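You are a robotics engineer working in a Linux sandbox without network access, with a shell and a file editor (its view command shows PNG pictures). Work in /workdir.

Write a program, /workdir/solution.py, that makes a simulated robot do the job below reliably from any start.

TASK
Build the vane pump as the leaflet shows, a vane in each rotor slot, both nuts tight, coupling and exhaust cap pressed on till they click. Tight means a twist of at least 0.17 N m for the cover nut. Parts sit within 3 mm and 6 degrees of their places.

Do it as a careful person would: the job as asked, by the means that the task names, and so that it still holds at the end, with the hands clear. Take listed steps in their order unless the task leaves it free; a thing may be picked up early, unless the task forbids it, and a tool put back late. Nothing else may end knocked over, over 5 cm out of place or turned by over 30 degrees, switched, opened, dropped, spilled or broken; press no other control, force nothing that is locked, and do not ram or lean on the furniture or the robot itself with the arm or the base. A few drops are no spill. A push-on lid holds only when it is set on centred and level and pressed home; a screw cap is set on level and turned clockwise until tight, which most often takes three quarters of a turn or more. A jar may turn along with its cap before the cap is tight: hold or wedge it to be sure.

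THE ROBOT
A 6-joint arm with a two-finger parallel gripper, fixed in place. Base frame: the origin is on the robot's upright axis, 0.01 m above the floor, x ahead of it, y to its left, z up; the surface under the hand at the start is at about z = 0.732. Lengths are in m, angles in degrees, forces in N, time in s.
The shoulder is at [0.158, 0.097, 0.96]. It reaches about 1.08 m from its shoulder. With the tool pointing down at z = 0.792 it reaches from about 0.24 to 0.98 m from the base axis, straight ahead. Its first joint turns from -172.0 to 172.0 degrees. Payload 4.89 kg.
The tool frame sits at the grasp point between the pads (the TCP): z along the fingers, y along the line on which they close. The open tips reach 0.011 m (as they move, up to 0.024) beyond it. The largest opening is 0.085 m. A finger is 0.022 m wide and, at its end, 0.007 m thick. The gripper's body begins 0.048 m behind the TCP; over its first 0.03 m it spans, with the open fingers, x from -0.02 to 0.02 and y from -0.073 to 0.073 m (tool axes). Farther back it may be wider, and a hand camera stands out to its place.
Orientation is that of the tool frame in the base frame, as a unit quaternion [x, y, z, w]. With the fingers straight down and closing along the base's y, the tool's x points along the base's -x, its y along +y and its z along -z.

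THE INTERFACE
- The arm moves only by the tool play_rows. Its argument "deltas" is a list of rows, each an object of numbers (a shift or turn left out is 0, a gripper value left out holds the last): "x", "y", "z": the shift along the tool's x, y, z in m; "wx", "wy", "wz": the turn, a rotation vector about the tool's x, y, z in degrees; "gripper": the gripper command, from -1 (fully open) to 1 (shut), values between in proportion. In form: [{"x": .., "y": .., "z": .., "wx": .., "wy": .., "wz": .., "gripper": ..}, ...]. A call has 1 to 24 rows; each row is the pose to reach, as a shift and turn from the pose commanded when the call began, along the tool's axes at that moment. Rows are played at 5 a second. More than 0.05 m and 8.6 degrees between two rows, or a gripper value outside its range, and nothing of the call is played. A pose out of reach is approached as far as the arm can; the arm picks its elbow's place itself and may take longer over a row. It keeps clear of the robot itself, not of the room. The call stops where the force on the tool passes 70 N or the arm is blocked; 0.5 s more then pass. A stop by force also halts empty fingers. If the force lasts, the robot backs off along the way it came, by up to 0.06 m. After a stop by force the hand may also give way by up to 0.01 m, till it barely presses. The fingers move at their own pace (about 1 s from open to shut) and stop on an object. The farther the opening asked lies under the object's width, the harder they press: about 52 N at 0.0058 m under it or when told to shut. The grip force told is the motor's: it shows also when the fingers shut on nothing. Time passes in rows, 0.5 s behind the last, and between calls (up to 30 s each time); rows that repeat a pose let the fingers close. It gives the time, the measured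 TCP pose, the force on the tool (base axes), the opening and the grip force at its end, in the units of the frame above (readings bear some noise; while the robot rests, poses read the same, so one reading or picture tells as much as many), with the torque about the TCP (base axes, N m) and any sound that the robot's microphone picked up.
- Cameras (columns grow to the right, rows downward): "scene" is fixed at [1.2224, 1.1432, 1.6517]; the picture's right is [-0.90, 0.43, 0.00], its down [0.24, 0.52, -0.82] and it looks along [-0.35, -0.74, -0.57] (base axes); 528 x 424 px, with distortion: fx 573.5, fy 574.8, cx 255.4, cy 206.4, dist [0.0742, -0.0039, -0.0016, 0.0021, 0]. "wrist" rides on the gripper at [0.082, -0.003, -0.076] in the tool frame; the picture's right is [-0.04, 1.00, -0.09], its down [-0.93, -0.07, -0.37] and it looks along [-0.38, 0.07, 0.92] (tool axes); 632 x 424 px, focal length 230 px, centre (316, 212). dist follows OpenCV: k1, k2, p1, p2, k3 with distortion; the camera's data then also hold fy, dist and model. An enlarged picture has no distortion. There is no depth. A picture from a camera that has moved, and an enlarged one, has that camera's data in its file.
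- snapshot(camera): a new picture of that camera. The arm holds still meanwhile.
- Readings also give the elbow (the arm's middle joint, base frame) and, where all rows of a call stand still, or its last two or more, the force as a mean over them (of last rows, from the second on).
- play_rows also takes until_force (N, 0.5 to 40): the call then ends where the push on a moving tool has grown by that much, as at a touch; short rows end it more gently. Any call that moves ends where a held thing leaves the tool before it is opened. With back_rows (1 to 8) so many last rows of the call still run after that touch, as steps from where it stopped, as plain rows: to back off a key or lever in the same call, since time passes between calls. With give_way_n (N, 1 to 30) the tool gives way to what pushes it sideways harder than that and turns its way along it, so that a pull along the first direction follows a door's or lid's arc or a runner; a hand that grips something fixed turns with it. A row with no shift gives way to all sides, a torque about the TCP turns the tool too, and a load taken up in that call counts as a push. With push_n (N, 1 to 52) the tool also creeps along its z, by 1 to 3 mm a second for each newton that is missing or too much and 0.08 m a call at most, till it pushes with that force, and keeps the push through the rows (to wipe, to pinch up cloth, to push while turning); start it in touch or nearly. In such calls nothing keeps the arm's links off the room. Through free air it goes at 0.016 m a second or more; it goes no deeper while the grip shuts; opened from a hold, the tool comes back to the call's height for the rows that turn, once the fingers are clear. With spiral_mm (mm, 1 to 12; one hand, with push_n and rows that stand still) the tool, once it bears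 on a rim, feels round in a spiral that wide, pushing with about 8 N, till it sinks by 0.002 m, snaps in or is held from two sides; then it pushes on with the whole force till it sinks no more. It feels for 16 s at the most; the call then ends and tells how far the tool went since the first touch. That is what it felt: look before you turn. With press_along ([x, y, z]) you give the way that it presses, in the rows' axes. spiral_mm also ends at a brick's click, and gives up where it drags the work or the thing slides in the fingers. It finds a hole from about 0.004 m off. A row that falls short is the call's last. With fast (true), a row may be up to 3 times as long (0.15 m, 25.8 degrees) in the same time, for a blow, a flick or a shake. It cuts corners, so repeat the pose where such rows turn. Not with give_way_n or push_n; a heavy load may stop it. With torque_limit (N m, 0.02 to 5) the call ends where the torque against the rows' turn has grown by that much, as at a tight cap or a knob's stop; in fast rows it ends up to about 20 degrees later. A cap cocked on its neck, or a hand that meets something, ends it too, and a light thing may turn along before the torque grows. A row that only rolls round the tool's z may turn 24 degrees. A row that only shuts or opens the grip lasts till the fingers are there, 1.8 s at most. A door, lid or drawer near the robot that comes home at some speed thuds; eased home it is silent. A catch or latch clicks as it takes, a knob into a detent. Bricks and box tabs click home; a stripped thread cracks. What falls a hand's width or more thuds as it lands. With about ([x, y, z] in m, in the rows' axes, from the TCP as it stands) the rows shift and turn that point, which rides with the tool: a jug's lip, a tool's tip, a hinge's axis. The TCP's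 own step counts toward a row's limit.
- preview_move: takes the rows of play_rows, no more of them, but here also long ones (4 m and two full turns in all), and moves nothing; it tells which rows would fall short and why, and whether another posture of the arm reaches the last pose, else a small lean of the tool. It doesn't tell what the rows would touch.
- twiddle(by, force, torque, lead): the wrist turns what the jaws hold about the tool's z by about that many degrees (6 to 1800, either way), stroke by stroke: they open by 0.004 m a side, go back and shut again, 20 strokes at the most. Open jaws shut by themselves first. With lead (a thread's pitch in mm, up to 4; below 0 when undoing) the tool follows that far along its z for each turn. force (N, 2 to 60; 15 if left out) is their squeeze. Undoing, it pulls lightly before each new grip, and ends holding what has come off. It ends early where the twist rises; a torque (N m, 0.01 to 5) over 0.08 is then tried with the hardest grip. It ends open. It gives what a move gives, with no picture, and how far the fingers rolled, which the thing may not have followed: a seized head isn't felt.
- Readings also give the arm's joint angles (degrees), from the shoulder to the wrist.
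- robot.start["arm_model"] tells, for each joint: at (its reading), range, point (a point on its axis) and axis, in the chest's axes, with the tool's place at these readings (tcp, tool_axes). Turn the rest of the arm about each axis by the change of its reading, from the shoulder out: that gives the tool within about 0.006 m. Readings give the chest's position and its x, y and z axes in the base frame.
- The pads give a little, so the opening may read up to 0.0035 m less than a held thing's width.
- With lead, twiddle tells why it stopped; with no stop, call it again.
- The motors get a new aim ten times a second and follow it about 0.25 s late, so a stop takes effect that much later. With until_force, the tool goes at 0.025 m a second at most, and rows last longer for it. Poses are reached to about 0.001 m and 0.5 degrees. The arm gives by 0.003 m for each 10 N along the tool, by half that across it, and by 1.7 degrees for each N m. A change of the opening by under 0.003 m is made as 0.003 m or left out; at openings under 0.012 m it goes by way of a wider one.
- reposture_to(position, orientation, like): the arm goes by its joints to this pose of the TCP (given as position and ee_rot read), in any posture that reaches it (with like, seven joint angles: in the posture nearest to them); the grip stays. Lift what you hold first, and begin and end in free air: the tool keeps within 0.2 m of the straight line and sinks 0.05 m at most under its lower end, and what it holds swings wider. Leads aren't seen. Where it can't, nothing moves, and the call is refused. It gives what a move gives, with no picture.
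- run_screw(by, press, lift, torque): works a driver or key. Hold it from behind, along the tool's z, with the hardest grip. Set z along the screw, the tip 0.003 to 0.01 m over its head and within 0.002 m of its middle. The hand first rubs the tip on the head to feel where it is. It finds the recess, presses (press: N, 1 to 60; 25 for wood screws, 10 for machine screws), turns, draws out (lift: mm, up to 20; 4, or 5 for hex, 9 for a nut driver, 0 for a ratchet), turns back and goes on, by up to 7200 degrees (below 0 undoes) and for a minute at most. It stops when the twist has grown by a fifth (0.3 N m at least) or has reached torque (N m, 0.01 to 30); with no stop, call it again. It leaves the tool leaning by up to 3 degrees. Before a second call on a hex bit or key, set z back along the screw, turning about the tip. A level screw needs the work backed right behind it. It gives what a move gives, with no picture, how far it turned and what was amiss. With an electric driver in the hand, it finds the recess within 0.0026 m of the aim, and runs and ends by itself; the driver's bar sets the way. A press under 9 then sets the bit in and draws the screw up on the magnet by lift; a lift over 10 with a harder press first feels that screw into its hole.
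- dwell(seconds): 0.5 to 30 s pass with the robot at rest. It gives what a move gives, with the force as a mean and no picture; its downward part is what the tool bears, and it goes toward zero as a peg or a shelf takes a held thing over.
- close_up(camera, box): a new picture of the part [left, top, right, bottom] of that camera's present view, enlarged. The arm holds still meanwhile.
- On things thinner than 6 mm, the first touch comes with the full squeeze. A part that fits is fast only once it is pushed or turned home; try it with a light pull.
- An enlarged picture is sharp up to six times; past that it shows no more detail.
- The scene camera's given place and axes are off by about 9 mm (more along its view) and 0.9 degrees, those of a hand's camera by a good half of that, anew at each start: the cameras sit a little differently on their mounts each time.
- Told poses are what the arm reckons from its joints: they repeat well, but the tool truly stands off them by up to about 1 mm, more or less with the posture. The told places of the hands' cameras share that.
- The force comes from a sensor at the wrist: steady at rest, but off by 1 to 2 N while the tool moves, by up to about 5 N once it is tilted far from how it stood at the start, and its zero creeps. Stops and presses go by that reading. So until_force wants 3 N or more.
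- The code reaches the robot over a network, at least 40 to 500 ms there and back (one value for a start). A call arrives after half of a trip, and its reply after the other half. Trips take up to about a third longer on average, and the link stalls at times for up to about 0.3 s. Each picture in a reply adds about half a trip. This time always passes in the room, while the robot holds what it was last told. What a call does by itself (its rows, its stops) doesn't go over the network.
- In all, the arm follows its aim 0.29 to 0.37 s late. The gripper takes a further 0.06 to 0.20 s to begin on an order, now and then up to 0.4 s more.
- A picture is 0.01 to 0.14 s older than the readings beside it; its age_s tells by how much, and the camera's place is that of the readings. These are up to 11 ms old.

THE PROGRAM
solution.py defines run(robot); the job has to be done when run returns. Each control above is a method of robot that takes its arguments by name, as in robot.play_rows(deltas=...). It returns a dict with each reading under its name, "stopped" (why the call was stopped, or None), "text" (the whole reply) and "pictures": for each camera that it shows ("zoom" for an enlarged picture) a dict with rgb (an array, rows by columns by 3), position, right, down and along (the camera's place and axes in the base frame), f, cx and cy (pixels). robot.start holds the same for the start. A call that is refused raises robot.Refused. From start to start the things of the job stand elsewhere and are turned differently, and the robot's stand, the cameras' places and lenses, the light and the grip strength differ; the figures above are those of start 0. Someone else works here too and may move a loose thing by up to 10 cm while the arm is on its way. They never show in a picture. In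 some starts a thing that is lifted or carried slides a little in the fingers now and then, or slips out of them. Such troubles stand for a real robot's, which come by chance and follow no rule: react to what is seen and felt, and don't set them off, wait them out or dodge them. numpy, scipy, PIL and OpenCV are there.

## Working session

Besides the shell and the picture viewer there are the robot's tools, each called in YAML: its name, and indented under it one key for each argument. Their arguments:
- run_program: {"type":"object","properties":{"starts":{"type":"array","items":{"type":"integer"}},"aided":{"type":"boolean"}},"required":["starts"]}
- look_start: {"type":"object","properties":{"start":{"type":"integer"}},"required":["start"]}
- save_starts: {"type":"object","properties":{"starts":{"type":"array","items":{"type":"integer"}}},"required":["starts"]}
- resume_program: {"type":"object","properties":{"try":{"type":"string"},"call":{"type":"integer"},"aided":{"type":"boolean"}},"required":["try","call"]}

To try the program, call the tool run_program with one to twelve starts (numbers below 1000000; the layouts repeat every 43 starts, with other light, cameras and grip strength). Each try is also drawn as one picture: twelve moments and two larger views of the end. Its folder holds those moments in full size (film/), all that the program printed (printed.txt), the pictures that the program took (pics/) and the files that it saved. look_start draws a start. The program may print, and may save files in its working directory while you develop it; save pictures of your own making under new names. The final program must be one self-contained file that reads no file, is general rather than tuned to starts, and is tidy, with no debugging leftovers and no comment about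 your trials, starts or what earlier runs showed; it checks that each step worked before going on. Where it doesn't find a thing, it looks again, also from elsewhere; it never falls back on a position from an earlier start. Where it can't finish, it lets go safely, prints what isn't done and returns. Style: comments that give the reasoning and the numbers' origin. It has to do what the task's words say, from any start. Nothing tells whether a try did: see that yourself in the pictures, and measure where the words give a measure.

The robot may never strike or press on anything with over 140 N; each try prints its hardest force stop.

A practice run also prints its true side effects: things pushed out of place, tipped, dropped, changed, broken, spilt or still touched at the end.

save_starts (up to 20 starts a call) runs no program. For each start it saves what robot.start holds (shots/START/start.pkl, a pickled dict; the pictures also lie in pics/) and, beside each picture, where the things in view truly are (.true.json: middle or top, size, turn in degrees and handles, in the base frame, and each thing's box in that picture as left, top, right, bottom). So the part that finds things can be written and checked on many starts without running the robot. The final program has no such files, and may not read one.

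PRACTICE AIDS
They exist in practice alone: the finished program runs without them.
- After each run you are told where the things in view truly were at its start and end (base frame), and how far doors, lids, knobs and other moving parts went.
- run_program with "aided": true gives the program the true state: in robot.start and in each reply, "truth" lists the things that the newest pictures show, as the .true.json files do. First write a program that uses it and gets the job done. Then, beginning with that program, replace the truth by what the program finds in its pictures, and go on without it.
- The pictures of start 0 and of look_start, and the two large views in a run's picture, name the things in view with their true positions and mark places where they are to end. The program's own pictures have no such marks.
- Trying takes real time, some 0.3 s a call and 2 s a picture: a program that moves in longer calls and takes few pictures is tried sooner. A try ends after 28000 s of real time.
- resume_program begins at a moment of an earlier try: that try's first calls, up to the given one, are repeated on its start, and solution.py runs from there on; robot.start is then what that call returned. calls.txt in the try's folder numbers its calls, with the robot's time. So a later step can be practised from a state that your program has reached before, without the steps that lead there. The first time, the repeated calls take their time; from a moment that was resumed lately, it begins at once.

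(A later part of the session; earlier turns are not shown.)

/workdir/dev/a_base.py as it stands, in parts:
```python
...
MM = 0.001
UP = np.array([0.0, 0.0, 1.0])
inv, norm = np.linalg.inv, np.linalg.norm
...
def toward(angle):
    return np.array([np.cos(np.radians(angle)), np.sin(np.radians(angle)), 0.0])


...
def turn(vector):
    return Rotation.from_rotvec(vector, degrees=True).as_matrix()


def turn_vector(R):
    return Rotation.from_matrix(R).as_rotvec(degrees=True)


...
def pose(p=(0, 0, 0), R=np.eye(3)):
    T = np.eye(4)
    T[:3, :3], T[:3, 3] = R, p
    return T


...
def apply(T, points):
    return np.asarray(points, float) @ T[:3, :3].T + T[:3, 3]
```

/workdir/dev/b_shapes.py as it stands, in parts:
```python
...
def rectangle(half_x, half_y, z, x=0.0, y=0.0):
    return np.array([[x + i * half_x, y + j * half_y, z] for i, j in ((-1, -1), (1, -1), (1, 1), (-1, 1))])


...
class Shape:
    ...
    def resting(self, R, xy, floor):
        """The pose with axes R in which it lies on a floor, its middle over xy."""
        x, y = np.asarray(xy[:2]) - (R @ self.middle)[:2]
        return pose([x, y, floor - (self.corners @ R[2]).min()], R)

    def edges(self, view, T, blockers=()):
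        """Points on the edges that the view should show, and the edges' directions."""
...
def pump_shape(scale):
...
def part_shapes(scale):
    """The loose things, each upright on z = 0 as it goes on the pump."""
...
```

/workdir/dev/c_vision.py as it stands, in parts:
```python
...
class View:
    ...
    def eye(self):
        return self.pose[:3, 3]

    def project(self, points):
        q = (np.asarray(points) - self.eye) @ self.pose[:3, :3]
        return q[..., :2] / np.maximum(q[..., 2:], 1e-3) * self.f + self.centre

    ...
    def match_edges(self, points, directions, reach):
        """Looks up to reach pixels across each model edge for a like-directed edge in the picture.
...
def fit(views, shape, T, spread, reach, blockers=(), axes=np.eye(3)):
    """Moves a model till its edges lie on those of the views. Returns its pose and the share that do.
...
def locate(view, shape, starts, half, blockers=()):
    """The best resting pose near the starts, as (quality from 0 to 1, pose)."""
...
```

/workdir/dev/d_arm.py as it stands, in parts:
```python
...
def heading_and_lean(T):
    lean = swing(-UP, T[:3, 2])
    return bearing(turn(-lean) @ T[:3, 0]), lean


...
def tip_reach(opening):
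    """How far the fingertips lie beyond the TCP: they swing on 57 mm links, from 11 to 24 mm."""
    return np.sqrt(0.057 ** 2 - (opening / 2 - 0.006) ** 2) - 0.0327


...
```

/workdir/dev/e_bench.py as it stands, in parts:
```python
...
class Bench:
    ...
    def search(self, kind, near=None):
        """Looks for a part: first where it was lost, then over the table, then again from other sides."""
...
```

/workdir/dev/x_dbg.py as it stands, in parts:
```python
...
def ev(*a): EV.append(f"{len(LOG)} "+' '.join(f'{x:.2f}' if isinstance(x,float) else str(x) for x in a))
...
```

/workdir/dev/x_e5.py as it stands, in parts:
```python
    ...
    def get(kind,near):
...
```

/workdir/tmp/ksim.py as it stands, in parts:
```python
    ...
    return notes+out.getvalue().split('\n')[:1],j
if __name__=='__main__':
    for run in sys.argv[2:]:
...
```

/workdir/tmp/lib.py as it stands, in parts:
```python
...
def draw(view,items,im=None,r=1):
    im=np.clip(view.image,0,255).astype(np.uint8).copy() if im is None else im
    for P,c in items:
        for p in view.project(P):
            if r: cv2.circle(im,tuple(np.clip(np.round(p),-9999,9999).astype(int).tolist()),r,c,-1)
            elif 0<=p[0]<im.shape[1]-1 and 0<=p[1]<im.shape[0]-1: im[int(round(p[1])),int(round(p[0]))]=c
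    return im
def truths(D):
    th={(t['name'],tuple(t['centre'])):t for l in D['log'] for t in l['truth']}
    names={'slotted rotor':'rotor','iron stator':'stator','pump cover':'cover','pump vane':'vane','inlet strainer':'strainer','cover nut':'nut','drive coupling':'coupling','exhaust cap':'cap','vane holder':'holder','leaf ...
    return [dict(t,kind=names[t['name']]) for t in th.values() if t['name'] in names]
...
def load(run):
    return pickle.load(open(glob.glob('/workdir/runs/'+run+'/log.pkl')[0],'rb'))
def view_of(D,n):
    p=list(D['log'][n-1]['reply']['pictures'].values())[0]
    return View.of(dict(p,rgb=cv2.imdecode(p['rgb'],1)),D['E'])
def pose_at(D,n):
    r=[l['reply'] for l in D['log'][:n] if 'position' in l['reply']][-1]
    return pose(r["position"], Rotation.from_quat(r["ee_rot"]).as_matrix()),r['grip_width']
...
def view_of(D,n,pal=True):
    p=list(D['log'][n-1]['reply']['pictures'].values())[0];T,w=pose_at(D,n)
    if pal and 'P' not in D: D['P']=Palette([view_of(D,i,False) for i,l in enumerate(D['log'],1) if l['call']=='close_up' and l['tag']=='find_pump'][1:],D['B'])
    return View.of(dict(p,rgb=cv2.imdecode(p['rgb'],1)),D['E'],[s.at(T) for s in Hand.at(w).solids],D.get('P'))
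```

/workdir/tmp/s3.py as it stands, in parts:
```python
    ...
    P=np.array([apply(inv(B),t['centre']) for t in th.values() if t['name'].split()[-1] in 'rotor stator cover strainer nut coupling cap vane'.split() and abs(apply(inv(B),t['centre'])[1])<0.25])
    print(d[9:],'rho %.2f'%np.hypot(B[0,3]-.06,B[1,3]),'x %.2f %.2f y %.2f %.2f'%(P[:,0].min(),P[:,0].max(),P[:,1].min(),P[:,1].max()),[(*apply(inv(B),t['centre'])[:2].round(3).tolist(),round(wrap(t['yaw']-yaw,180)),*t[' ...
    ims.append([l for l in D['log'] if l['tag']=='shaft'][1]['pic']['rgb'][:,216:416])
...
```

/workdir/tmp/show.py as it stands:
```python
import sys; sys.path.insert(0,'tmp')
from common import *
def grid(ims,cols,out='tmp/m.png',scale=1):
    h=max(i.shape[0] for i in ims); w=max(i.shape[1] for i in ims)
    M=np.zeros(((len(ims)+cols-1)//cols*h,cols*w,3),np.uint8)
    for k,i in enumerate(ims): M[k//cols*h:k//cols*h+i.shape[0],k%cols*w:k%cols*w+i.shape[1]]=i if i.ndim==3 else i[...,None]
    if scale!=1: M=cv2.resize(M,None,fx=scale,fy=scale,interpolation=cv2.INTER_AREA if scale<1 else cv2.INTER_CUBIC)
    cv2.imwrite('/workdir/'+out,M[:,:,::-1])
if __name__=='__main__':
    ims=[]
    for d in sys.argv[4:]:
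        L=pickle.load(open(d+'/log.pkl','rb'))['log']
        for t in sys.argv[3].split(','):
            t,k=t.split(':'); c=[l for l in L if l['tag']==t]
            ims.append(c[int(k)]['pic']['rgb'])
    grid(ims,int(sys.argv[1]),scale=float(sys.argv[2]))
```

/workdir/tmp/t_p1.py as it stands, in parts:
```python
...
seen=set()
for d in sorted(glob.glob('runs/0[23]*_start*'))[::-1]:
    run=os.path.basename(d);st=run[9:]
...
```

View /workdir/tmp/m.png

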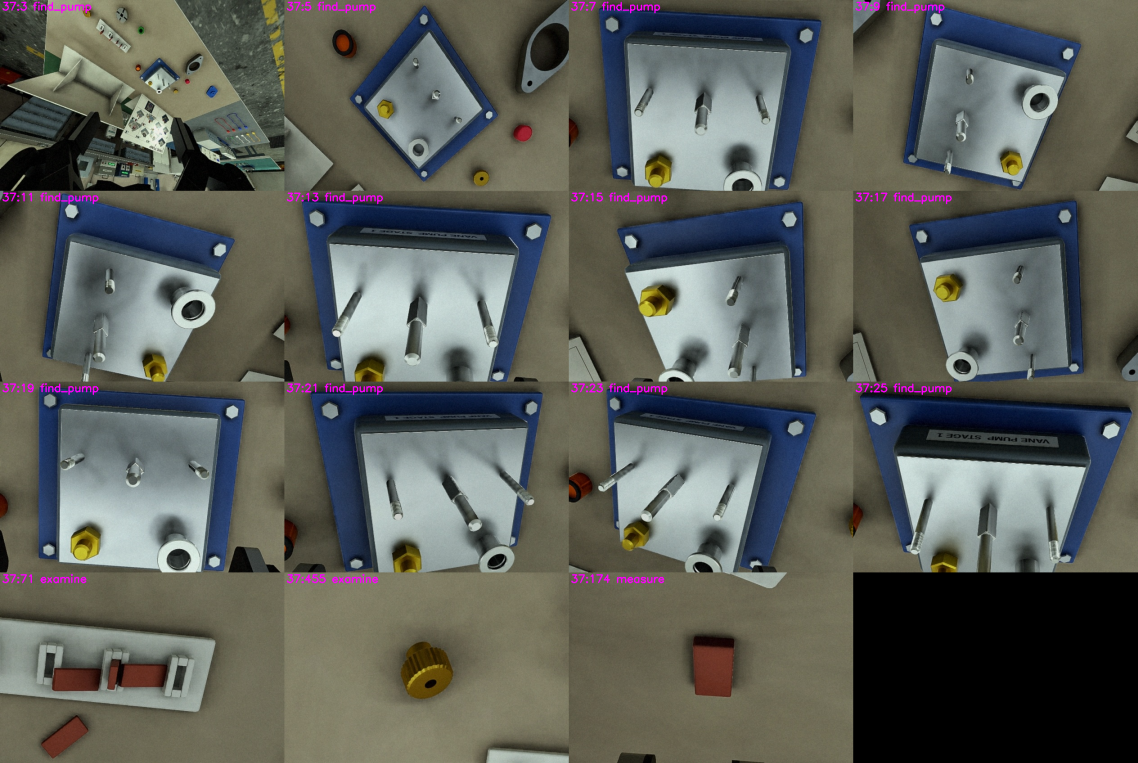

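```bash
cd /workdir && cat > tmp/t_c2.py <<'EOF'
from lib import *
import os
def cal_views(D):
    L=D['log'];E=D['E'];D['E']=np.eye(4)
    ns=[i for i,l in enumerate(L,1) if l['call']=='close_up' and l['tag']=='find_pump']
    vs=[view_of(D,i,False) for i in ns[1:]];D['E']=E
    T,_=pose_at(D,ns[1]);h,_=heading_and_lean(T)
    return vs
if __name__=='__main__':
  seen=set()
  for d in sorted(glob.glob('runs/0[23]*_start*'))[::-1]:
    run=os.path.basename(d);st=run[9:]
    if st in seen or not os.path.exists(d+'/log.pkl'): continue
    seen.add(st);D=load(run)
    if D['B'] is None: continue
    vs=cal_views(D);sh=pump_shape(D['s']);o=[]
    for v in vs:
        v.pose=v.told@D['E'];p,dd=sh.edges(v,D['B']);uv,nn,f=v.match_edges(p,dd,2);o.append((f&(np.abs(((v.project(p)-uv)*nn).sum(1))<1)).mean())
    print(run,len(vs),'%.2f %.2f'%(np.mean(o),min(o)),D['E'][:3,3]/MM,turn_vector(D['E'][:3,:3]))
    if st=='37': grid([draw(v,[(sh.edges(v,D['B'])[0],(255,0,0))]) for v in vs[:6]],3,scale=0.7)
EOF
python tmp/t_c2.py
```

```text
039_start37 10 0.60 0.40 [ 1.57 -3.21  5.69] [ 0.04  0.45 -0.81]
039_start36 10 0.78 0.74 [ 3.28  2.32 15.29] [0.12 0.2  0.65]
039_start35 10 0.77 0.65 [ 1.8  -0.8   2.91] [-0.01 -0.45 -0.12]
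039_start32 10 0.82 0.78 [  0.69  -1.51 -15.1 ] [-0.53  0.05  0.11]
038_start28 10 0.78 0.72 [-2.52 -3.96  1.6 ] [-0.21  0.23  0.45]
038_start24 10 0.82 0.68 [-0.46  1.68  1.06] [-0.24  0.58 -0.49]
037_start9 10 0.78 0.71 [1.94 5.05 5.38] [-0.4   0.28 -0.07]
037_start31 10 0.78 0.73 [2.23 4.2  1.48] [-0.03 -0.02 -0.59]
037_start26 10 0.82 0.78 [-1.03 -3.79  6.37] [ 0.36 -0.13  0.58]
037_start22 10 0.77 0.69 [ -0.47   1.61 -12.01] [ 0.01  0.06 -0.41]
037_start21 10 0.78 0.71 [-3.14  8.63 -1.88] [ 0.2   0.23 -0.36]
037_start16 10 0.71 0.57 [3.53 5.01 4.33] [ 0.7  -0.29 -0.35]
037_start15 10 0.77 0.59 [-3.71  4.04 15.87] [ 0.05  0.43 -0.56]
037_start10 10 0.73 0.66 [-0.4   2.82 -8.43] [-0.13  0.55  0.06]
036_start19 10 0.74 0.69 [1.26 7.56 4.06] [-0.07  0.26  0.25]
036_start17 10 0.78 0.72 [ 4.82  1.8  11.12] [-0.17 -0.19  0.34]
033_start38 10 0.81 0.75 [ 1.49  0.76 -5.31] [ 0.08 -0.17 -0.55]
033_start3 10 0.76 0.69 [0.67 3.65 0.38] [ 0.08  0.23 -0.24]
029_start27 10 0.77 0.67 [ 0.87  1.28 -4.42] [ 0.04  0.17 -0.48]
029_start14 10 0.80 0.74 [ 4.91 -0.3   8.14] [-0.56  0.27  0.85]
028_start7 10 0.79 0.74 [ 0.76 -1.75  2.84] [ 0.45 -0.11  0.73]
028_start6 10 0.78 0.71 [ 0.27  6.68 -0.13] [-0.09  0.41  0.09]
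028_start5 10 0.79 0.74 [ 1.24 -3.21  0.36] [ 0.54  0.5  -0.33]
028_start33 10 0.77 0.72 [ 5.84  6.06 -0.78] [ 0.33 -0.7   0.2 ]
028_start25 10 0.75 0.67 [ 1.7   3.93 -7.46] [-0.35  0.29  0.11]
028_start13 10 0.79 0.72 [5.61 0.17 1.02] [0.53 0.39 0.21]
025_start12 10 0.77 0.72 [-4.24  3.38  0.62] [ 0.06  0.28 -0.1 ]
025_start1 10 0.80 0.76 [ 3.6   3.02 -2.44] [ 0.2   0.25 -0.57]
023_start57 10 0.77 0.72 [-1.41  3.09  5.51] [ 0.07 -0.89  0.12]
023_start55 10 0.77 0.64 [3.18 1.19 0.97] [-0.12  0.73 -0.71]
021_start8 10 0.81 0.76 [-6.19 -0.8   6.34] [ 0.51 -0.12  0.81]
021_start4 10 0.79 0.71 [0.31 4.44 1.24] [ 0.21  0.93 -0.35]
021_start30 10 0.77 0.54 [ 2.52 -2.31 -4.84] [-0.2   0.39  0.73]
021_start23 10 0.78 0.67 [-3.22  1.73  1.33] [-0.52  0.1   0.44]
021_start20 10 0.76 0.66 [-0.53 -0.73 -7.8 ] [ 0.08 -0.57 -0.12]
021_start18 10 0.80 0.68 [-0.02 -3.35  5.16] [ 0.31 -0.04  0.07]
020_start2 10 0.72 0.50 [ 4.37  5.26 -2.07] [0.51 0.27 0.1 ]
020_start0 10 0.63 0.45 [-7.3   1.12  3.44] [-0.29  0.15 -0.28]
```

View /workdir/tmp/m.png

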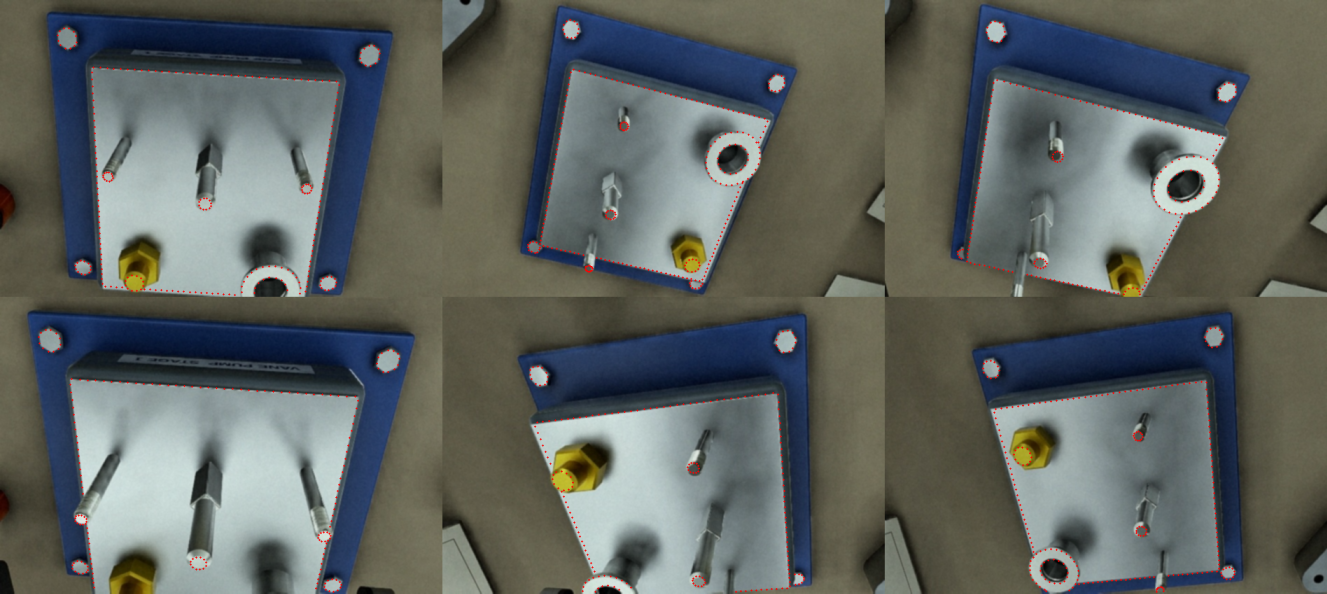

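```bash
cd /workdir && cat > tmp/t_c3.py <<'EOF'
from t_c2 import *
def cal2(views,E,pump,scale,free,reaches=(12,10,8,6,4,3,2,2)):
    f0=[v.f for v in views]
    def unpack(y):
        x=np.zeros(16);x[:11]=y[:11];x[free]=y[11:]
        error = E@pose(x[:3] * MM, turn(x[3:6]))
        for view,f in zip(views,f0): view.pose = view.told @ error;view.f=f*(1+x[13]/100)
        return error, pump @ pose(x[6:9] * MM, turn([x[11],x[12],x[9]])), (scale + x[10] / 100)*np.array([1,1+x[14]/100,1+x[15]/100])
    def edge_misses(x):
        _, T, s = unpack(x)
        return np.concatenate([((view.project(apply(T, points * s)) - uv) * normal).sum(1)[found] for view, points, uv, normal, found in matches])
    x=np.zeros(11+len(free))
    for reach in reaches:
        _, T, s = unpack(x);shape,matches=pump_shape(s[0]),[]
        for view in views:
            points, directions = shape.edges(view, T);p=apply(inv(T), points) / s[0]
            matches.append((view, p, *view.match_edges(apply(T,p*s), directions, reach)))
        x = least_squares(edge_misses, x, loss="cauchy", f_scale=max(0.6,reach/4), max_nfev=15).x
    sh=(np.abs(edge_misses(x)) < 1).sum() / sum(len(m[1]) for m in matches)
    for v,f in zip(views,f0): v.f=f
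    return round(sh,2),x
if __name__=='__main__':
 for run in sys.argv[1:]:
    D=load(run);vs=cal_views(D)
    for free in ([],[11,12],[13],[14,15]): print(run,free,*cal2(vs,D['E'],D['B'],D['s'],free))
EOF
python tmp/t_c3.py 039_start37 020_start0 039_start32
```

```text
039_start37 [] 0.6 [-0.02 -0.02 -0.01 -0.01  0.   -0.   -0.   -0.    0.    0.01 -0.  ]
039_start37 [11, 12] 0.61 [ 0.04 -0.16  0.   -0.02 -0.   -0.04  0.03  0.05 -0.1   0.01  0.03  0.08 -0.12]
039_start37 [13] 0.6 [-0.   -0.09  0.19 -0.02  0.    0.    0.    0.01 -0.05 -0.    0.05 -0.14]
039_start37 [14, 15] 0.61 [ 0.05 -0.07 -0.1  -0.02 -0.01  0.01  0.01  0.01  0.02 -0.02  0.05 -0.   -0.16]
020_start0 [] 0.67 [-0.01 -0.01 -0.04 -0.    0.   -0.   -0.01  0.01  0.38  0.    0.02]
020_start0 [11, 12] 0.68 [ 0.08 -0.19 -0.15 -0.05 -0.01 -0.01  0.06  0.16  0.51 -0.02  0.03  0.22 -0.11]
020_start0 [13] 0.67 [-0.01  0.04 -0.17  0.01  0.    0.   -0.   -0.02  0.44 -0.   -0.06  0.11]
020_start0 [14, 15] 0.68 [-0.09 -0.09 -0.08 -0.02  0.02 -0.01 -0.01  0.05  0.4   0.01  0.02  0.12 -0.12]
039_start32 [] 0.82 [ 0.   -0.01  0.01 -0.   -0.    0.    0.   -0.    0.   -0.01 -0.01]
039_start32 [11, 12] 0.82 [-0.05 -0.08 -0.06 -0.02  0.01  0.01 -0.03  0.05 -0.02  0.    0.03  0.06  0.05]
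039_start32 [13] 0.82 [ 0.01  0.01 -0.18  0.   -0.    0.    0.   -0.01  0.03 -0.   -0.06  0.12]
039_start32 [14, 15] 0.82 [-0.   -0.09 -0.09 -0.02  0.   -0.    0.   -0.01  0.11  0.    0.08 -0.13 -0.32]
```

```bash
cd /workdir && cat > tmp/t_c4.py <<'EOF'
from t_c2 import *
for run in sys.argv[1:]:
    D=load(run);vs=cal_views(D);sh=pump_shape(D['s']);L=D['log']
    ns=[i for i,l in enumerate(L,1) if l['call']=='close_up' and l['tag']=='find_pump'][1:]
    for v,n in zip(vs,ns):
        v.pose=v.told@D['E'];T,s=fit([v],sh,D['B'],(3,3,3,2,2,2),2*MM);T2,s2=fit([v],sh,D['B'],(3,3,3,0,0,0),2*MM)
        P,_=pose_at(D,n);M=inv(D['mount'])@inv(P)@v.told
        print(run,n,'%.2f'%s,(apply(T,sh.middle)-apply(D['B'],sh.middle))/MM,turn_vector(T[:3,:3]@D['B'][:3,:3].T),'%.2f'%s2,(T2-D['B'])[:3,3]/MM,(M[:3,3]/MM).round(1),turn_vector(M[:3,:3]))
    print({k:v for k,v in L[2]['reply']['pictures']['wrist'].items() if k!='rgb'})
    print({k:v for k,v in L[6]['reply']['pictures']['zoom'].items() if k!='rgb'},L[6]['kw'])
EOF
python tmp/t_c4.py 039_start37 039_start32
```

```text
039_start37 7 0.89 [-0.02 -0.08 -0.23] [-0.12 -0.03  0.03] 0.87 [-0.03 -0.11 -0.2 ] [ 0.4  0.  -0.2] [ 0.01 -0.03  0.08]
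039_start37 9 0.82 [ 0.01 -0.14  0.22] [-0.52 -0.07  0.04] 0.77 [ 0.06 -0.28  0.36] [ 0.2 -0.2 -0. ] [ 0.02 -0.01  0.02]
039_start37 11 0.83 [-0.05  0.41  0.08] [-0.63 -0.25  0.03] 0.74 [0.07 0.21 0.15] [ 0.5 -0.2  0.1] [ 0.01 -0.    0.04]
039_start37 13 0.97 [ 0.03  0.07 -0.2 ] [-0.14 -0.08  0.01] 0.93 [ 0.02  0.05 -0.22] [ 0.3 -0.1  0.1] [-0.05 -0.1   0.  ]
039_start37 15 0.82 [ 0.38  0.08 -0.06] [-0.25  0.24  0.03] 0.75 [ 0.36 -0.    0.02] [-0.  -0.1 -0.2] [ 0.08 -0.08  0.05]
039_start37 17 0.83 [-0.42 -0.22 -0.01] [-0.22  0.14 -0.01] 0.80 [-0.44 -0.25 -0.14] [ 0.3 -0.3 -0.2] [ 0.07 -0.01 -0.03]
039_start37 19 0.84 [-0.16  0.27 -0.63] [ 0.07 -0.32 -0.02] 0.76 [-0.05  0.3  -0.53] [ 0.3 -0.2 -0.2] [-0.08 -0.02  0.05]
039_start37 21 0.89 [-0.1  -0.   -0.85] [-0.33 -0.27 -0.09] 0.78 [-0.1  -0.03 -0.88] [ 0.  -0.8 -0.9] [ 0.09 -0.02 -0.02]
039_start37 23 0.87 [0.5  0.23 0.55] [-0.03  0.04  0.06] 0.87 [0.48 0.22 0.56] [0.3 0.1 0.1] [-0.02 -0.04  0.07]
039_start37 25 0.92 [0.29 0.09 0.39] [-0.34  0.17 -0.03] 0.88 [ 0.14 -0.01  0.38] [ 0.4 -1.2 -0.1] [-0.51 -0.08  0.06]
{'position': array([ 0.49, -0.09,  1.19]), 'right': array([ 0.16,  0.98, -0.06]), 'down': array([ 0.7 , -0.07,  0.71]), 'along': array([ 0.7 , -0.16, -0.7 ]), 'f': 209.4, 'cx': 316.0, 'cy': 212.0, 'age_s': 0.021}
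{'position': array([0.73, 0.01, 1.06]), 'right': array([ 0.73,  0.68, -0.05]), 'down': array([ 0.61, -0.61,  0.51]), 'along': array([ 0.32, -0.4 , -0.86]), 'f': 821.8, 'cx': 290.5, 'cy': 390.6, 'age_s': 0.027} {'camera': 'wrist', 'box': [242, 113, 403, 220]}
039_start32 7 0.87 [-0.1   0.11 -0.15] [ 0.01 -0.07  0.01] 0.87 [-0.09  0.11 -0.13] [ 0.2 -0.1  0.3] [-0.06  0.07 -0.07]
039_start32 9 0.87 [-0.03  0.02  0.08] [-0.09 -0.09  0.02] 0.85 [-0.02  0.    0.06] [0.3 0.  0.3] [-0.02  0.01 -0.06]
039_start32 11 0.81 [-0.02  0.13  0.09] [-0.   -0.15  0.02] 0.81 [-0.01  0.12  0.04] [ 0.2 -0.2  0.5] [ 0.01  0.   -0.06]
039_start32 13 0.88 [ 0.1   0.03 -0.01] [-0.02 -0.05 -0.01] 0.87 [ 0.11  0.04 -0.02] [ 0.3 -0.2  0.5] [-0.07  0.04 -0.01]
039_start32 15 0.83 [-0.19 -0.02  0.11] [-0.04 -0.14  0.02] 0.82 [-0.16 -0.01  0.1 ] [ 0.3 -0.3  0.4] [-0.07  0.04  0.07]
039_start32 17 0.85 [-0.02 -0.03  0.11] [-0.02 -0.12  0.01] 0.85 [-0.   -0.03  0.13] [ 0.1 -0.2  0.6] [-0.07  0.05  0.06]
039_start32 19 0.86 [ 0.01 -0.15  0.03] [ 0.04 -0.09 -0.02] 0.86 [ 0.03 -0.13  0.01] [0.3 0.1 0.2] [-0.03  0.03  0.04]
039_start32 21 0.88 [ 0.03 -0.17  0.09] [-0.08 -0.22 -0.03] 0.88 [ 0.04 -0.15  0.03] [ 0.3 -0.2  0.7] [-0.   -0.04 -0.04]
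039_start32 23 0.86 [-0.03 -0.14 -0.23] [-0.04  0.02 -0.02] 0.86 [-0.04 -0.13 -0.21] [0.  0.3 0.6] [ 0.05  0.09 -0.05]
039_start32 25 0.84 [ 0.15 -0.01  0.  ] [-0.02  0.06 -0.01] 0.85 [ 0.14 -0.03  0.  ] [ 0.7 -0.   0.7] [-0.04  0.02  0.05]
{'position': array([0.51, 0.01, 1.19]), 'right': array([0.05, 0.99, 0.09]), 'down': array([ 0.79, -0.09,  0.61]), 'along': array([ 0.61,  0.04, -0.79]), 'f': 208.8, 'cx': 316.0, 'cy': 212.0, 'age_s': 0.051}
{'position': array([0.71, 0.17, 1.05]), 'right': array([0.72, 0.69, 0.07]), 'down': array([ 0.62, -0.69,  0.38]), 'along': array([ 0.31, -0.23, -0.92]), 'f': 814.7, 'cx': 374.5, 'cy': 274.4, 'age_s': 0.022} {'camera': 'wrist', 'box': [220, 142, 382, 250]}
```

```bash
cd /workdir && cat > tmp/t_c5.py <<'EOF'
from lib import *
import re
for run in sys.argv[1:]:
    D=load(run);L=D['log']
    for l in open('runs/'+run+'/events.txt'):
        w=l.split()
        if len(w)>2 and w[1]=='measure' and re.search(r'tilt(0/[01]$|0/180|[89]./90)',l):
            n=int(w[0]);e=np.array(re.search(r'err\[(.*?)\]',l)[1].split(),float);P,_=pose_at(D,n);v=view_of(D,n,False);M=inv(P)@v.told@inv(D['mount'])
            print(n,w[2],w[3],e,'tool',(e@P[:3,:3]).round(1),'head %d'%heading_and_lean(P)[0],P[:2,3],(M[:3,3]/MM).round(1),turn_vector(M[:3,:3]).round(1),L[n-1]['reply']['pictures']['zoom']['age_s'],L[n-2]['reply'].get('joint angles',L[n-2]['reply'].get('joint_angles'))[-1])
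EOF
python tmp/t_c5.py 039_start37
```

```text
57 vane 0.45 [-2.2 -2.   0. ] tool [-0.2 -3.   0. ] head 128 [ 0.55 -0.28] [ 0.1  0.2 -0.3] [ 0.  -0.   0.1] 0.031 8.6
78 vane 0.68 [ 0.9 -0.8  0.9] tool [ 0.2 -1.  -1.1] head -94 [ 0.6  -0.32] [ 0.1 -0.  -0.2] [ 0.1  0.1 -0. ] 0.05 -139.1
104 vane 0.59 [ 1.8 -0.8  0.8] tool [ 0.5 -1.7 -1.2] head -84 [ 0.62 -0.31] [0.1 0.1 0.3] [0.1 0.  0. ] 0.034 -146.9
125 vane 0.38 [-1.7 -1.7  0.3] tool [-0.4 -2.4 -0.3] head 125 [ 0.48 -0.43] [ 0.1  0.5 -0.3] [-0.  0.  0.] 0.046 -4.3
161 vane 0.65 [-2.3 -1.4  1.1] tool [ 0.9 -2.2 -1.7] head 158 [ 0.64 -0.23] [ 0.   0.4 -0. ] [0.  0.1 0.1] 0.047 -13.0
174 vane 0.62 [-2.  -1.9  1.1] tool [ 0.4 -2.6 -1.4] head 154 [ 0.64 -0.23] [ 0.4 -0.  -0.1] [ 0.  -0.1  0. ] 0.049 -9.6
308 vane 0.51 [-1.4 -2.   0.8] tool [-0.7 -2.4 -0.5] head 134 [ 0.65 -0.22] [-0.2  0.1 -0.1] [ 0. -0.  0.] 0.046 13.2
325 vane 0.63 [-0.8 -1.9  1.1] tool [ 1.3 -0.2 -1.9] head -117 [ 0.63 -0.05] [0.1 0.3 0.1] [0.1 0.  0. ] 0.021 -93.6
346 vane 0.63 [-1.4 -1.7  1. ] tool [ 1.5  0.2 -1.9] head -123 [ 0.63 -0.05] [-0.1 -0.  -0.3] [-0.1  0.  -0. ] 0.032 -87.2
365 vane 0.64 [ 0.3 -2.2  1. ] tool [ 0.3 -2.  -1.3] head -148 [ 0.61 -0.03] [-0.  -0.  -0.4] [ 0.  -0.   0.1] 0.024 -55.7
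386 vane 0.64 [-0.4 -2.2  1.2] tool [ 0.1 -2.1 -1.4] head -170 [ 0.62 -0.04] [ 0.1 -0.1 -0.1] [-0.  0. -0.] 0.039 -31.1
407 vane 0.67 [-0.6 -1.8  1.1] tool [-0.2 -1.9 -1.2] head 174 [ 0.62 -0.03] [ 0.   0.3 -0.2] [ 0.1 -0.1 -0. ] 0.025 -12.8
427 vane 0.62 [-0.3 -2.2  1. ] tool [-0.4 -2.2 -0.9] head 174 [0.65 0.05] [ 0.1  0.3 -0.3] [ 0.  -0.1  0. ] 0.035 -2.7
442 nut 0.57 [-0.7 -0.6  0.4] tool [ 0.1 -0.9 -0.4] head 135 [ 0.49 -0.31] [ 0.1  0.1 -0.1] [0.  0.1 0. ] 0.048 -5.2
535 nut 0.51 [ 0.3 -0.   0.4] tool [-0.3  0.1 -0.4] head 165 [0.91 0.02] [-0.1 -0.2 -0.2] [ 0.  -0.   0.1] 0.025 7.3
577 nut 0.45 [ 0.1 -1.5  0.9] tool [ 0.9  0.  -1.5] head -85 [0.84 0.13] [ 0.  -0.1  0.1] [0.  0.1 0.1] 0.039 -105.0
597 nut 0.58 [-0.2 -0.6  0.4] tool [ 0.2 -0.6 -0.4] head 179 [0.83 0.17] [-0.1  0.1  0.1] [ 0.  -0.1  0.1] 0.018 2.6
615 strainer 0.39 [ 0.2 -0.9  0.7] tool [ 0.5 -0.8 -0.7] head -135 [ 0.57 -0.14] [ 0.1 -0.  -0.2] [0. 0. 0.] 0.022 -74.1
667 strainer 0.43 [ 0.2 -1.3  0.7] tool [ 0.5 -1.2 -0.7] head -149 [ 0.57 -0.09] [-0.1  0.1 -0.3] [0.1 0.  0. ] 0.029 -54.7
695 cap 0.60 [-0.5 -1.   0.9] tool [ 0.5 -1.  -0.9] head 179 [0.84 0.08] [ 0.1 -0.  -0.1] [ 0. -0.  0.] 0.045 -4.2
734 cap 0.44 [-1.8 -0.   0.3] tool [-0.2 -1.8 -0.2] head 88 [0.91 0.12] [-0.1  0.2  0.1] [-0.  0. -0.] 0.033 99.2
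757 cap 0.65 [-0.2 -0.3  0.9] tool [ 0.2 -0.3 -0.9] head -179 [0.9  0.06] [ 0.2 -0.  -0.1] [0. 0. 0.] 0.05 -5.2
777 coupling 0.42 [-0.8 -0.6  0.3] tool [ 0.4 -0.9 -0.3] head 149 [ 0.73 -0.17] [ 0.   0.1 -0.1] [-0.  -0.1  0.1] 0.024 4.7
798 coupling 0.45 [-1.5 -2.   0.3] tool [ 0.3 -2.5 -0.3] head 149 [ 0.72 -0.18] [-0.2 -0.1 -0.3] [-0.  0.  0.] 0.041 3.9
819 rotor 0.46 [-0.4 -0.8  0.4] tool [-0.2 -0.9 -0.4] head 137 [ 0.52 -0.19] [-0.1  0.1 -0.1] [ 0.  -0.1 -0. ] 0.032 4.2
838 rotor 0.49 [-0.3 -0.7  0.4] tool [-0.3 -0.7 -0.4] head 136 [ 0.52 -0.18] [ 0.   0.2 -0.1] [ 0.  -0.   0.1] 0.048 5.8
861 rotor 0.53 [-0.5 -0.6  0.4] tool [-0.  -0.8 -0.4] head 138 [ 0.51 -0.11] [-0.1 -0.   0. ] [-0.   0.   0.1] 0.05 11.0
888 cover 0.61 [-1.8 -0.   1. ] tool [ 1.8  0.2 -1. ] head -174 [0.94 0.24] [ 0.1 -0.3 -0.1] [ 0. -0.  0.] 0.037 0.5
905 cover 0.54 [-1.6 -0.6  1. ] tool [ 1.5 -0.3 -1.3] head -171 [0.95 0.22] [ 0.2 -0.1 -0.1] [0.1 0.  0.1] 0.047 -3.4
928 stator 0.49 [-0.6 -1.9  0.5] tool [ 0.6 -1.9 -0.5] head 179 [0.75 0.08] [ 0.   0.3 -0.1] [ 0.1 -0.   0.1] 0.039 -3.3
945 stator 0.49 [-0.4 -1.6  0.5] tool [ 0.3 -1.6 -0.5] head 174 [0.74 0.09] [ 0.   0.  -0.2] [ 0.  -0.   0.1] 0.031 1.4
```

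```bash
cd /workdir && cat > tmp/t_c6.py <<'EOF'
from lib import *
import re
NM={'rotor':'rotor','stator':'stator','cover':'pump cover','vane':'pump vane','strainer':'strainer','nut':'nut','coupling':'coupling','cap':'cap'}
for run in sys.argv[1:]:
    D=load(run);L=D['log'];sh=part_shapes(D['s'])
    for l in open('runs/'+run+'/events.txt'):
        w=l.split()
        if len(w)>2 and w[1]=='measure' and re.search(r'tilt(0/[01]$|0/180)',l):
            n=int(w[0]);m=max(i for i in range(1,n) if L[i-1]['call']=='close_up');s=sh[w[2]];P,_=pose_at(D,n);o=[]
            t=min([t for t in L[n-1]['reply']['truth'] if NM[w[2]] in t['name']],key=lambda t:norm(t['centre']-P[:3,3]))
            T0=s.resting(turn(UP*(t['yaw']+90*(w[2]=='vane'))),t['centre'],t['centre'][2]-s.height/2+0.0004)
            for i in (m,n):
                v=view_of(D,i);q,T=locate(v,s,[T0],8*MM);P,_=pose_at(D,i);Q,_=pose_at(D,i-2)
                b=L[i-1]['kw']['box'];o.append(f"q{q:.2f} e{((T-T0)[:3,3]@P[:3,:2]/MM).round(1)} px{(b[0]+b[2])//2},{(b[1]+b[3])//2} mv{((P-Q)[:3,3]@P[:3,:3]/MM).round()} r{turn_vector(Q[:3,:3].T@P[:3,:3])[2]:.0f}")
            print(n,w[2],' | '.join(o).replace('  ',' '))
EOF
python tmp/t_c6.py 039_start37
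```

```text
57 vane q0.80 e[-0.1 -3. ] px305,85 mv[-132. -40. 235.] r3 | q0.69 e[-0.3 -1.5] px310,208 mv[ 79. -10. 39.] r0
125 vane q0.84 e[-0.4 -2.3] px300,88 mv[-62. 14. 142.] r6 | q0.64 e[-0.4 -0.6] px310,208 mv[ 78. -14. 40.] r-0
442 nut q0.76 e[ 0.4 -2.3] px320,85 mv[-206. -234. -44.] r-86 | q0.83 e[ 0.1 -0.9] px310,210 mv[81. -0. 40.] r0
535 nut q0.75 e[ 0.9 -1.2] px374,107 mv[-117. -328. 228.] r-122 | q0.84 e[-0.3 0.1] px310,211 mv[70. 41. 40.] r0
597 nut q0.80 e[ 0.6 -2. ] px317,87 mv[-74. 11. 148.] r-48 | q0.86 e[ 0.2 -0.6] px309,212 mv[80. -0. 41.] r-0
615 strainer q0.60 e[ 0.8 -2. ] px318,87 mv[312. -23. 141.] r-93 | q0.66 e[ 0.3 -0.7] px311,207 mv[81. -1. 41.] r0
667 strainer q0.36 e[ 0.7 -2.7] px292,89 mv[-78. 34. 139.] r-79 | q0.71 e[ 0.1 -1.2] px311,207 mv[ 78. -21. 40.] r0
695 cap q0.98 e[ 0.4 -2.2] px316,88 mv[-343. 176. 151.] r-49 | q0.83 e[ 0.2 -1. ] px310,213 mv[79. -2. 38.] r0
757 cap q0.93 e[ 0.3 -1.3] px318,112 mv[-60. -78. 150.] r-49 | q0.85 e[ 0.2 -0.2] px309,215 mv[65. 1. 39.] r0
777 coupling q0.72 e[ 0.9 -2.5] px348,92 mv[ -39. -323. 150.] r-18 | q0.80 e[ 0.4 -0.9] px309,215 mv[78. 21. 40.] r0
798 coupling q0.67 e[ 0.3 -2.4] px347,94 mv[-67. -15. 150.] r-19 | q0.81 e[-0.3 -1.1] px309,215 mv[77. 20. 39.] r0
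819 rotor q0.80 e[-0. -2.5] px323,85 mv[ 125. -110. 149.] r-6 | q0.67 e[-0.3 -0.8] px310,215 mv[80. 2. 40.] r0
838 rotor q0.78 e[-0.1 -2.1] px324,85 mv[-69.  8. 149.] r-6 | q0.66 e[-0.3 -0.7] px309,214 mv[80. 4. 40.] r0
861 rotor q0.84 e[-0. -1.9] px326,86 mv[ 19.  2. 150.] r-7 | q0.66 e[-0.2 -0.8] px309,216 mv[79. 5. 40.] r0
888 cover q0.87 e[1.5 0.5] px404,210 mv[-458. 288. 156.] r-54 | q0.67 e[-0.1 -0.5] px305,221 mv[-8. 79. 39.] r0
905 cover q0.90 e[ 1.5 -0.2] px412,133 mv[-58. -25. 168.] r-58 | q0.71 e[-0.3 -0.1] px307,211 mv[43. 65. 32.] r-0
928 stator q0.89 e[ 0.4 -2.4] px315,87 mv[ 20. -0. 152.] r-47 | q0.81 e[ 0.2 -1.1] px306,219 mv[80. -1. 39.] r-0
945 stator q0.91 e[ 0.3 -2.1] px306,87 mv[-60. 27. 151.] r-44 | q0.85 e[-0.1 -0.8] px307,219 mv[80. -7. 40.] r0
```

```bash
cd /workdir && cat > tmp/t_v9.py <<'EOF'
from lib import *
import re,os
for d in sorted(glob.glob('runs/'+sys.argv[1])):
    run=os.path.basename(d);D=load(run);L=D['log'];ev=open(d+'/events.txt').read().split('\n')
    for k,l in enumerate(ev):
        w=l.split()
        if len(w)>2 and w[1]=='measure' and w[2]=='vane' and re.search(r'tilt\d+/(89|90|91)',l):
            n=int(w[0]);nx=next(x for x in ev[k+1:] if '!' not in x)
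            g=[i for i in range(n,int(nx.split()[0])) if L[i]['kw'].get('deltas',[{}])[0].get('gripper')==1]
            if not g: continue
            i=g[0];P,_=pose_at(D,i+1);r=L[i]['reply'];c=apply(P,rectangle(11*MM,5.8*MM,tip_reach(0.0115)));low=c[np.argsort(c[:,2])[:2]].mean(0)
            t=min([t for t in L[n-1]['reply']['truth'] if t['name']=='pump vane'],key=lambda t:norm(t['centre']-low))
            h=heading_and_lean(P)[0];e=(low-t['centre'])@turn(UP*h)/MM
            print(run[9:],n,'lean %.0f'%(heading_and_lean(P)[1]@toward(h+90)),'corner',e[:2].round(1),'h %.1f'%((low[2]-D['B'][2,3])/MM),'w',r['grip_width'],'Fz',r['contact_force'][2],nx.split()[1],[re.search(r'err.*',x)[0] for x in ev[k+1:k+4] if 'hold' in x][:1])
EOF
python tmp/t_v9.py '039_*'
```

```text
32 67 lean 0 corner [-6.7  9.5] h 3.3 w 0.0 Fz 5.1 RAISE []
32 85 lean 28 corner [11.9  0. ] h 0.9 w 0.0116 Fz 0.0 picked ['err[-0.3 -0.6  1. ] yaw1 tilt0/2']
32 103 lean 28 corner [13.5  0.2] h 0.9 w 0.0116 Fz 0.3 picked ['err[ 0.8  0.  -0.1] yaw0 tilt180/179']
32 156 lean 0 corner [18.9 -0.5] h 3.0 w 0.0 Fz 6.2 RAISE []
32 172 lean -0 corner [6.4 5.9] h -0.0 w 0.0272 Fz 0.5 picked []
32 189 lean 28 corner [12.5  0.6] h 1.4 w 0.0116 Fz 0.5 picked ['err[0.2 0.1 0.2] yaw1 tilt180/179']
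32 244 lean 28 corner [6.8 0.1] h 3.3 w 0.0 Fz 1.2 RAISE []
32 259 lean 28 corner [12.5  0.2] h 0.8 w 0.0116 Fz -0.8 picked ['err[-0.6 -1.3  1. ] yaw1 tilt0/177']
32 294 lean 28 corner [8.6 1.1] h 0.8 w 0.004 Fz -0.2 picked ['err[ 0.3 -0.6  0.6] yaw0 tilt180/2']
32 346 lean 28 corner [10.8 -0.3] h 1.0 w 0.0116 Fz -0.8 picked ['err[ 0.2 -0.9  1.1] yaw2 tilt180/2']
32 381 lean 28 corner [12.5  0.9] h 1.3 w 0.0116 Fz 0.5 picked ['err[ 0.3 -0.7  0.8] yaw3 tilt0/177']
35 76 lean 28 corner [13.2 -0.8] h 1.2 w 0.0121 Fz -1.0 picked ['err[ 0.8 -1.3 -0.2] yaw-1 tilt180/179']
36 73 lean 28 corner [9.9 0.2] h 0.1 w 0.0112 Fz 0.3 picked ['err[ 0.7 -0.2 -0.2] yaw0 tilt180/179']
36 127 lean 28 corner [12.5 -0.6] h 1.1 w 0.0112 Fz 0.7 picked ['err[0.5 0.2 0.5] yaw0 tilt180/179']
36 179 lean 28 corner [11.4 -0.6] h 0.5 w 0.0112 Fz 0.6 picked ['err[ 0.6 -0.3 -0.4] yaw-1 tilt0/0']
36 235 lean 28 corner [ 8.3 -1.4] h 0.7 w 0.0 Fz 0.8 RAISE []
36 252 lean 28 corner [10.3  0.2] h 0.7 w 0.0112 Fz 0.3 picked ['err[ 0.6 -0.2  0.4] yaw0 tilt180/180']
37 78 lean 28 corner [13.9  1.4] h 0.9 w 0.0 Fz 0.9 RAISE []
37 104 lean 28 corner [11.6  2.1] h 1.2 w 0.0116 Fz 2.0 picked ['err[ 1.6 -0.9  2.9] yaw0 tilt180/4']
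37 161 lean 28 corner [11.2  2.2] h 1.5 w 0.0 Fz -0.4 RAISE []
37 174 lean 28 corner [11.5  3.2] h 2.1 w 0.0 Fz -1.2 RAISE []
37 308 lean 28 corner [12.2  2.4] h 1.1 w 0.0116 Fz -0.7 picked []
37 325 lean 28 corner [13.7 -0.3] h 1.2 w 0.0 Fz 0.7 RAISE []
37 346 lean 28 corner [13.9 -0.1] h 0.5 w 0.0 Fz 0.6 RAISE []
37 365 lean 28 corner [12.7  1.8] h 0.6 w 0.0112 Fz 0.3 picked []
37 386 lean 28 corner [12.7  2.6] h 1.2 w 0.0 Fz -0.4 RAISE []
37 407 lean 28 corner [10.9  1.6] h 1.3 w 0.0 Fz -0.6 RAISE []
37 427 lean 28 corner [11.2  2.2] h 1.1 w 0.0116 Fz -0.1 picked ['err[-0.8  0.2 -0.4] yaw0 tilt180/4']
```

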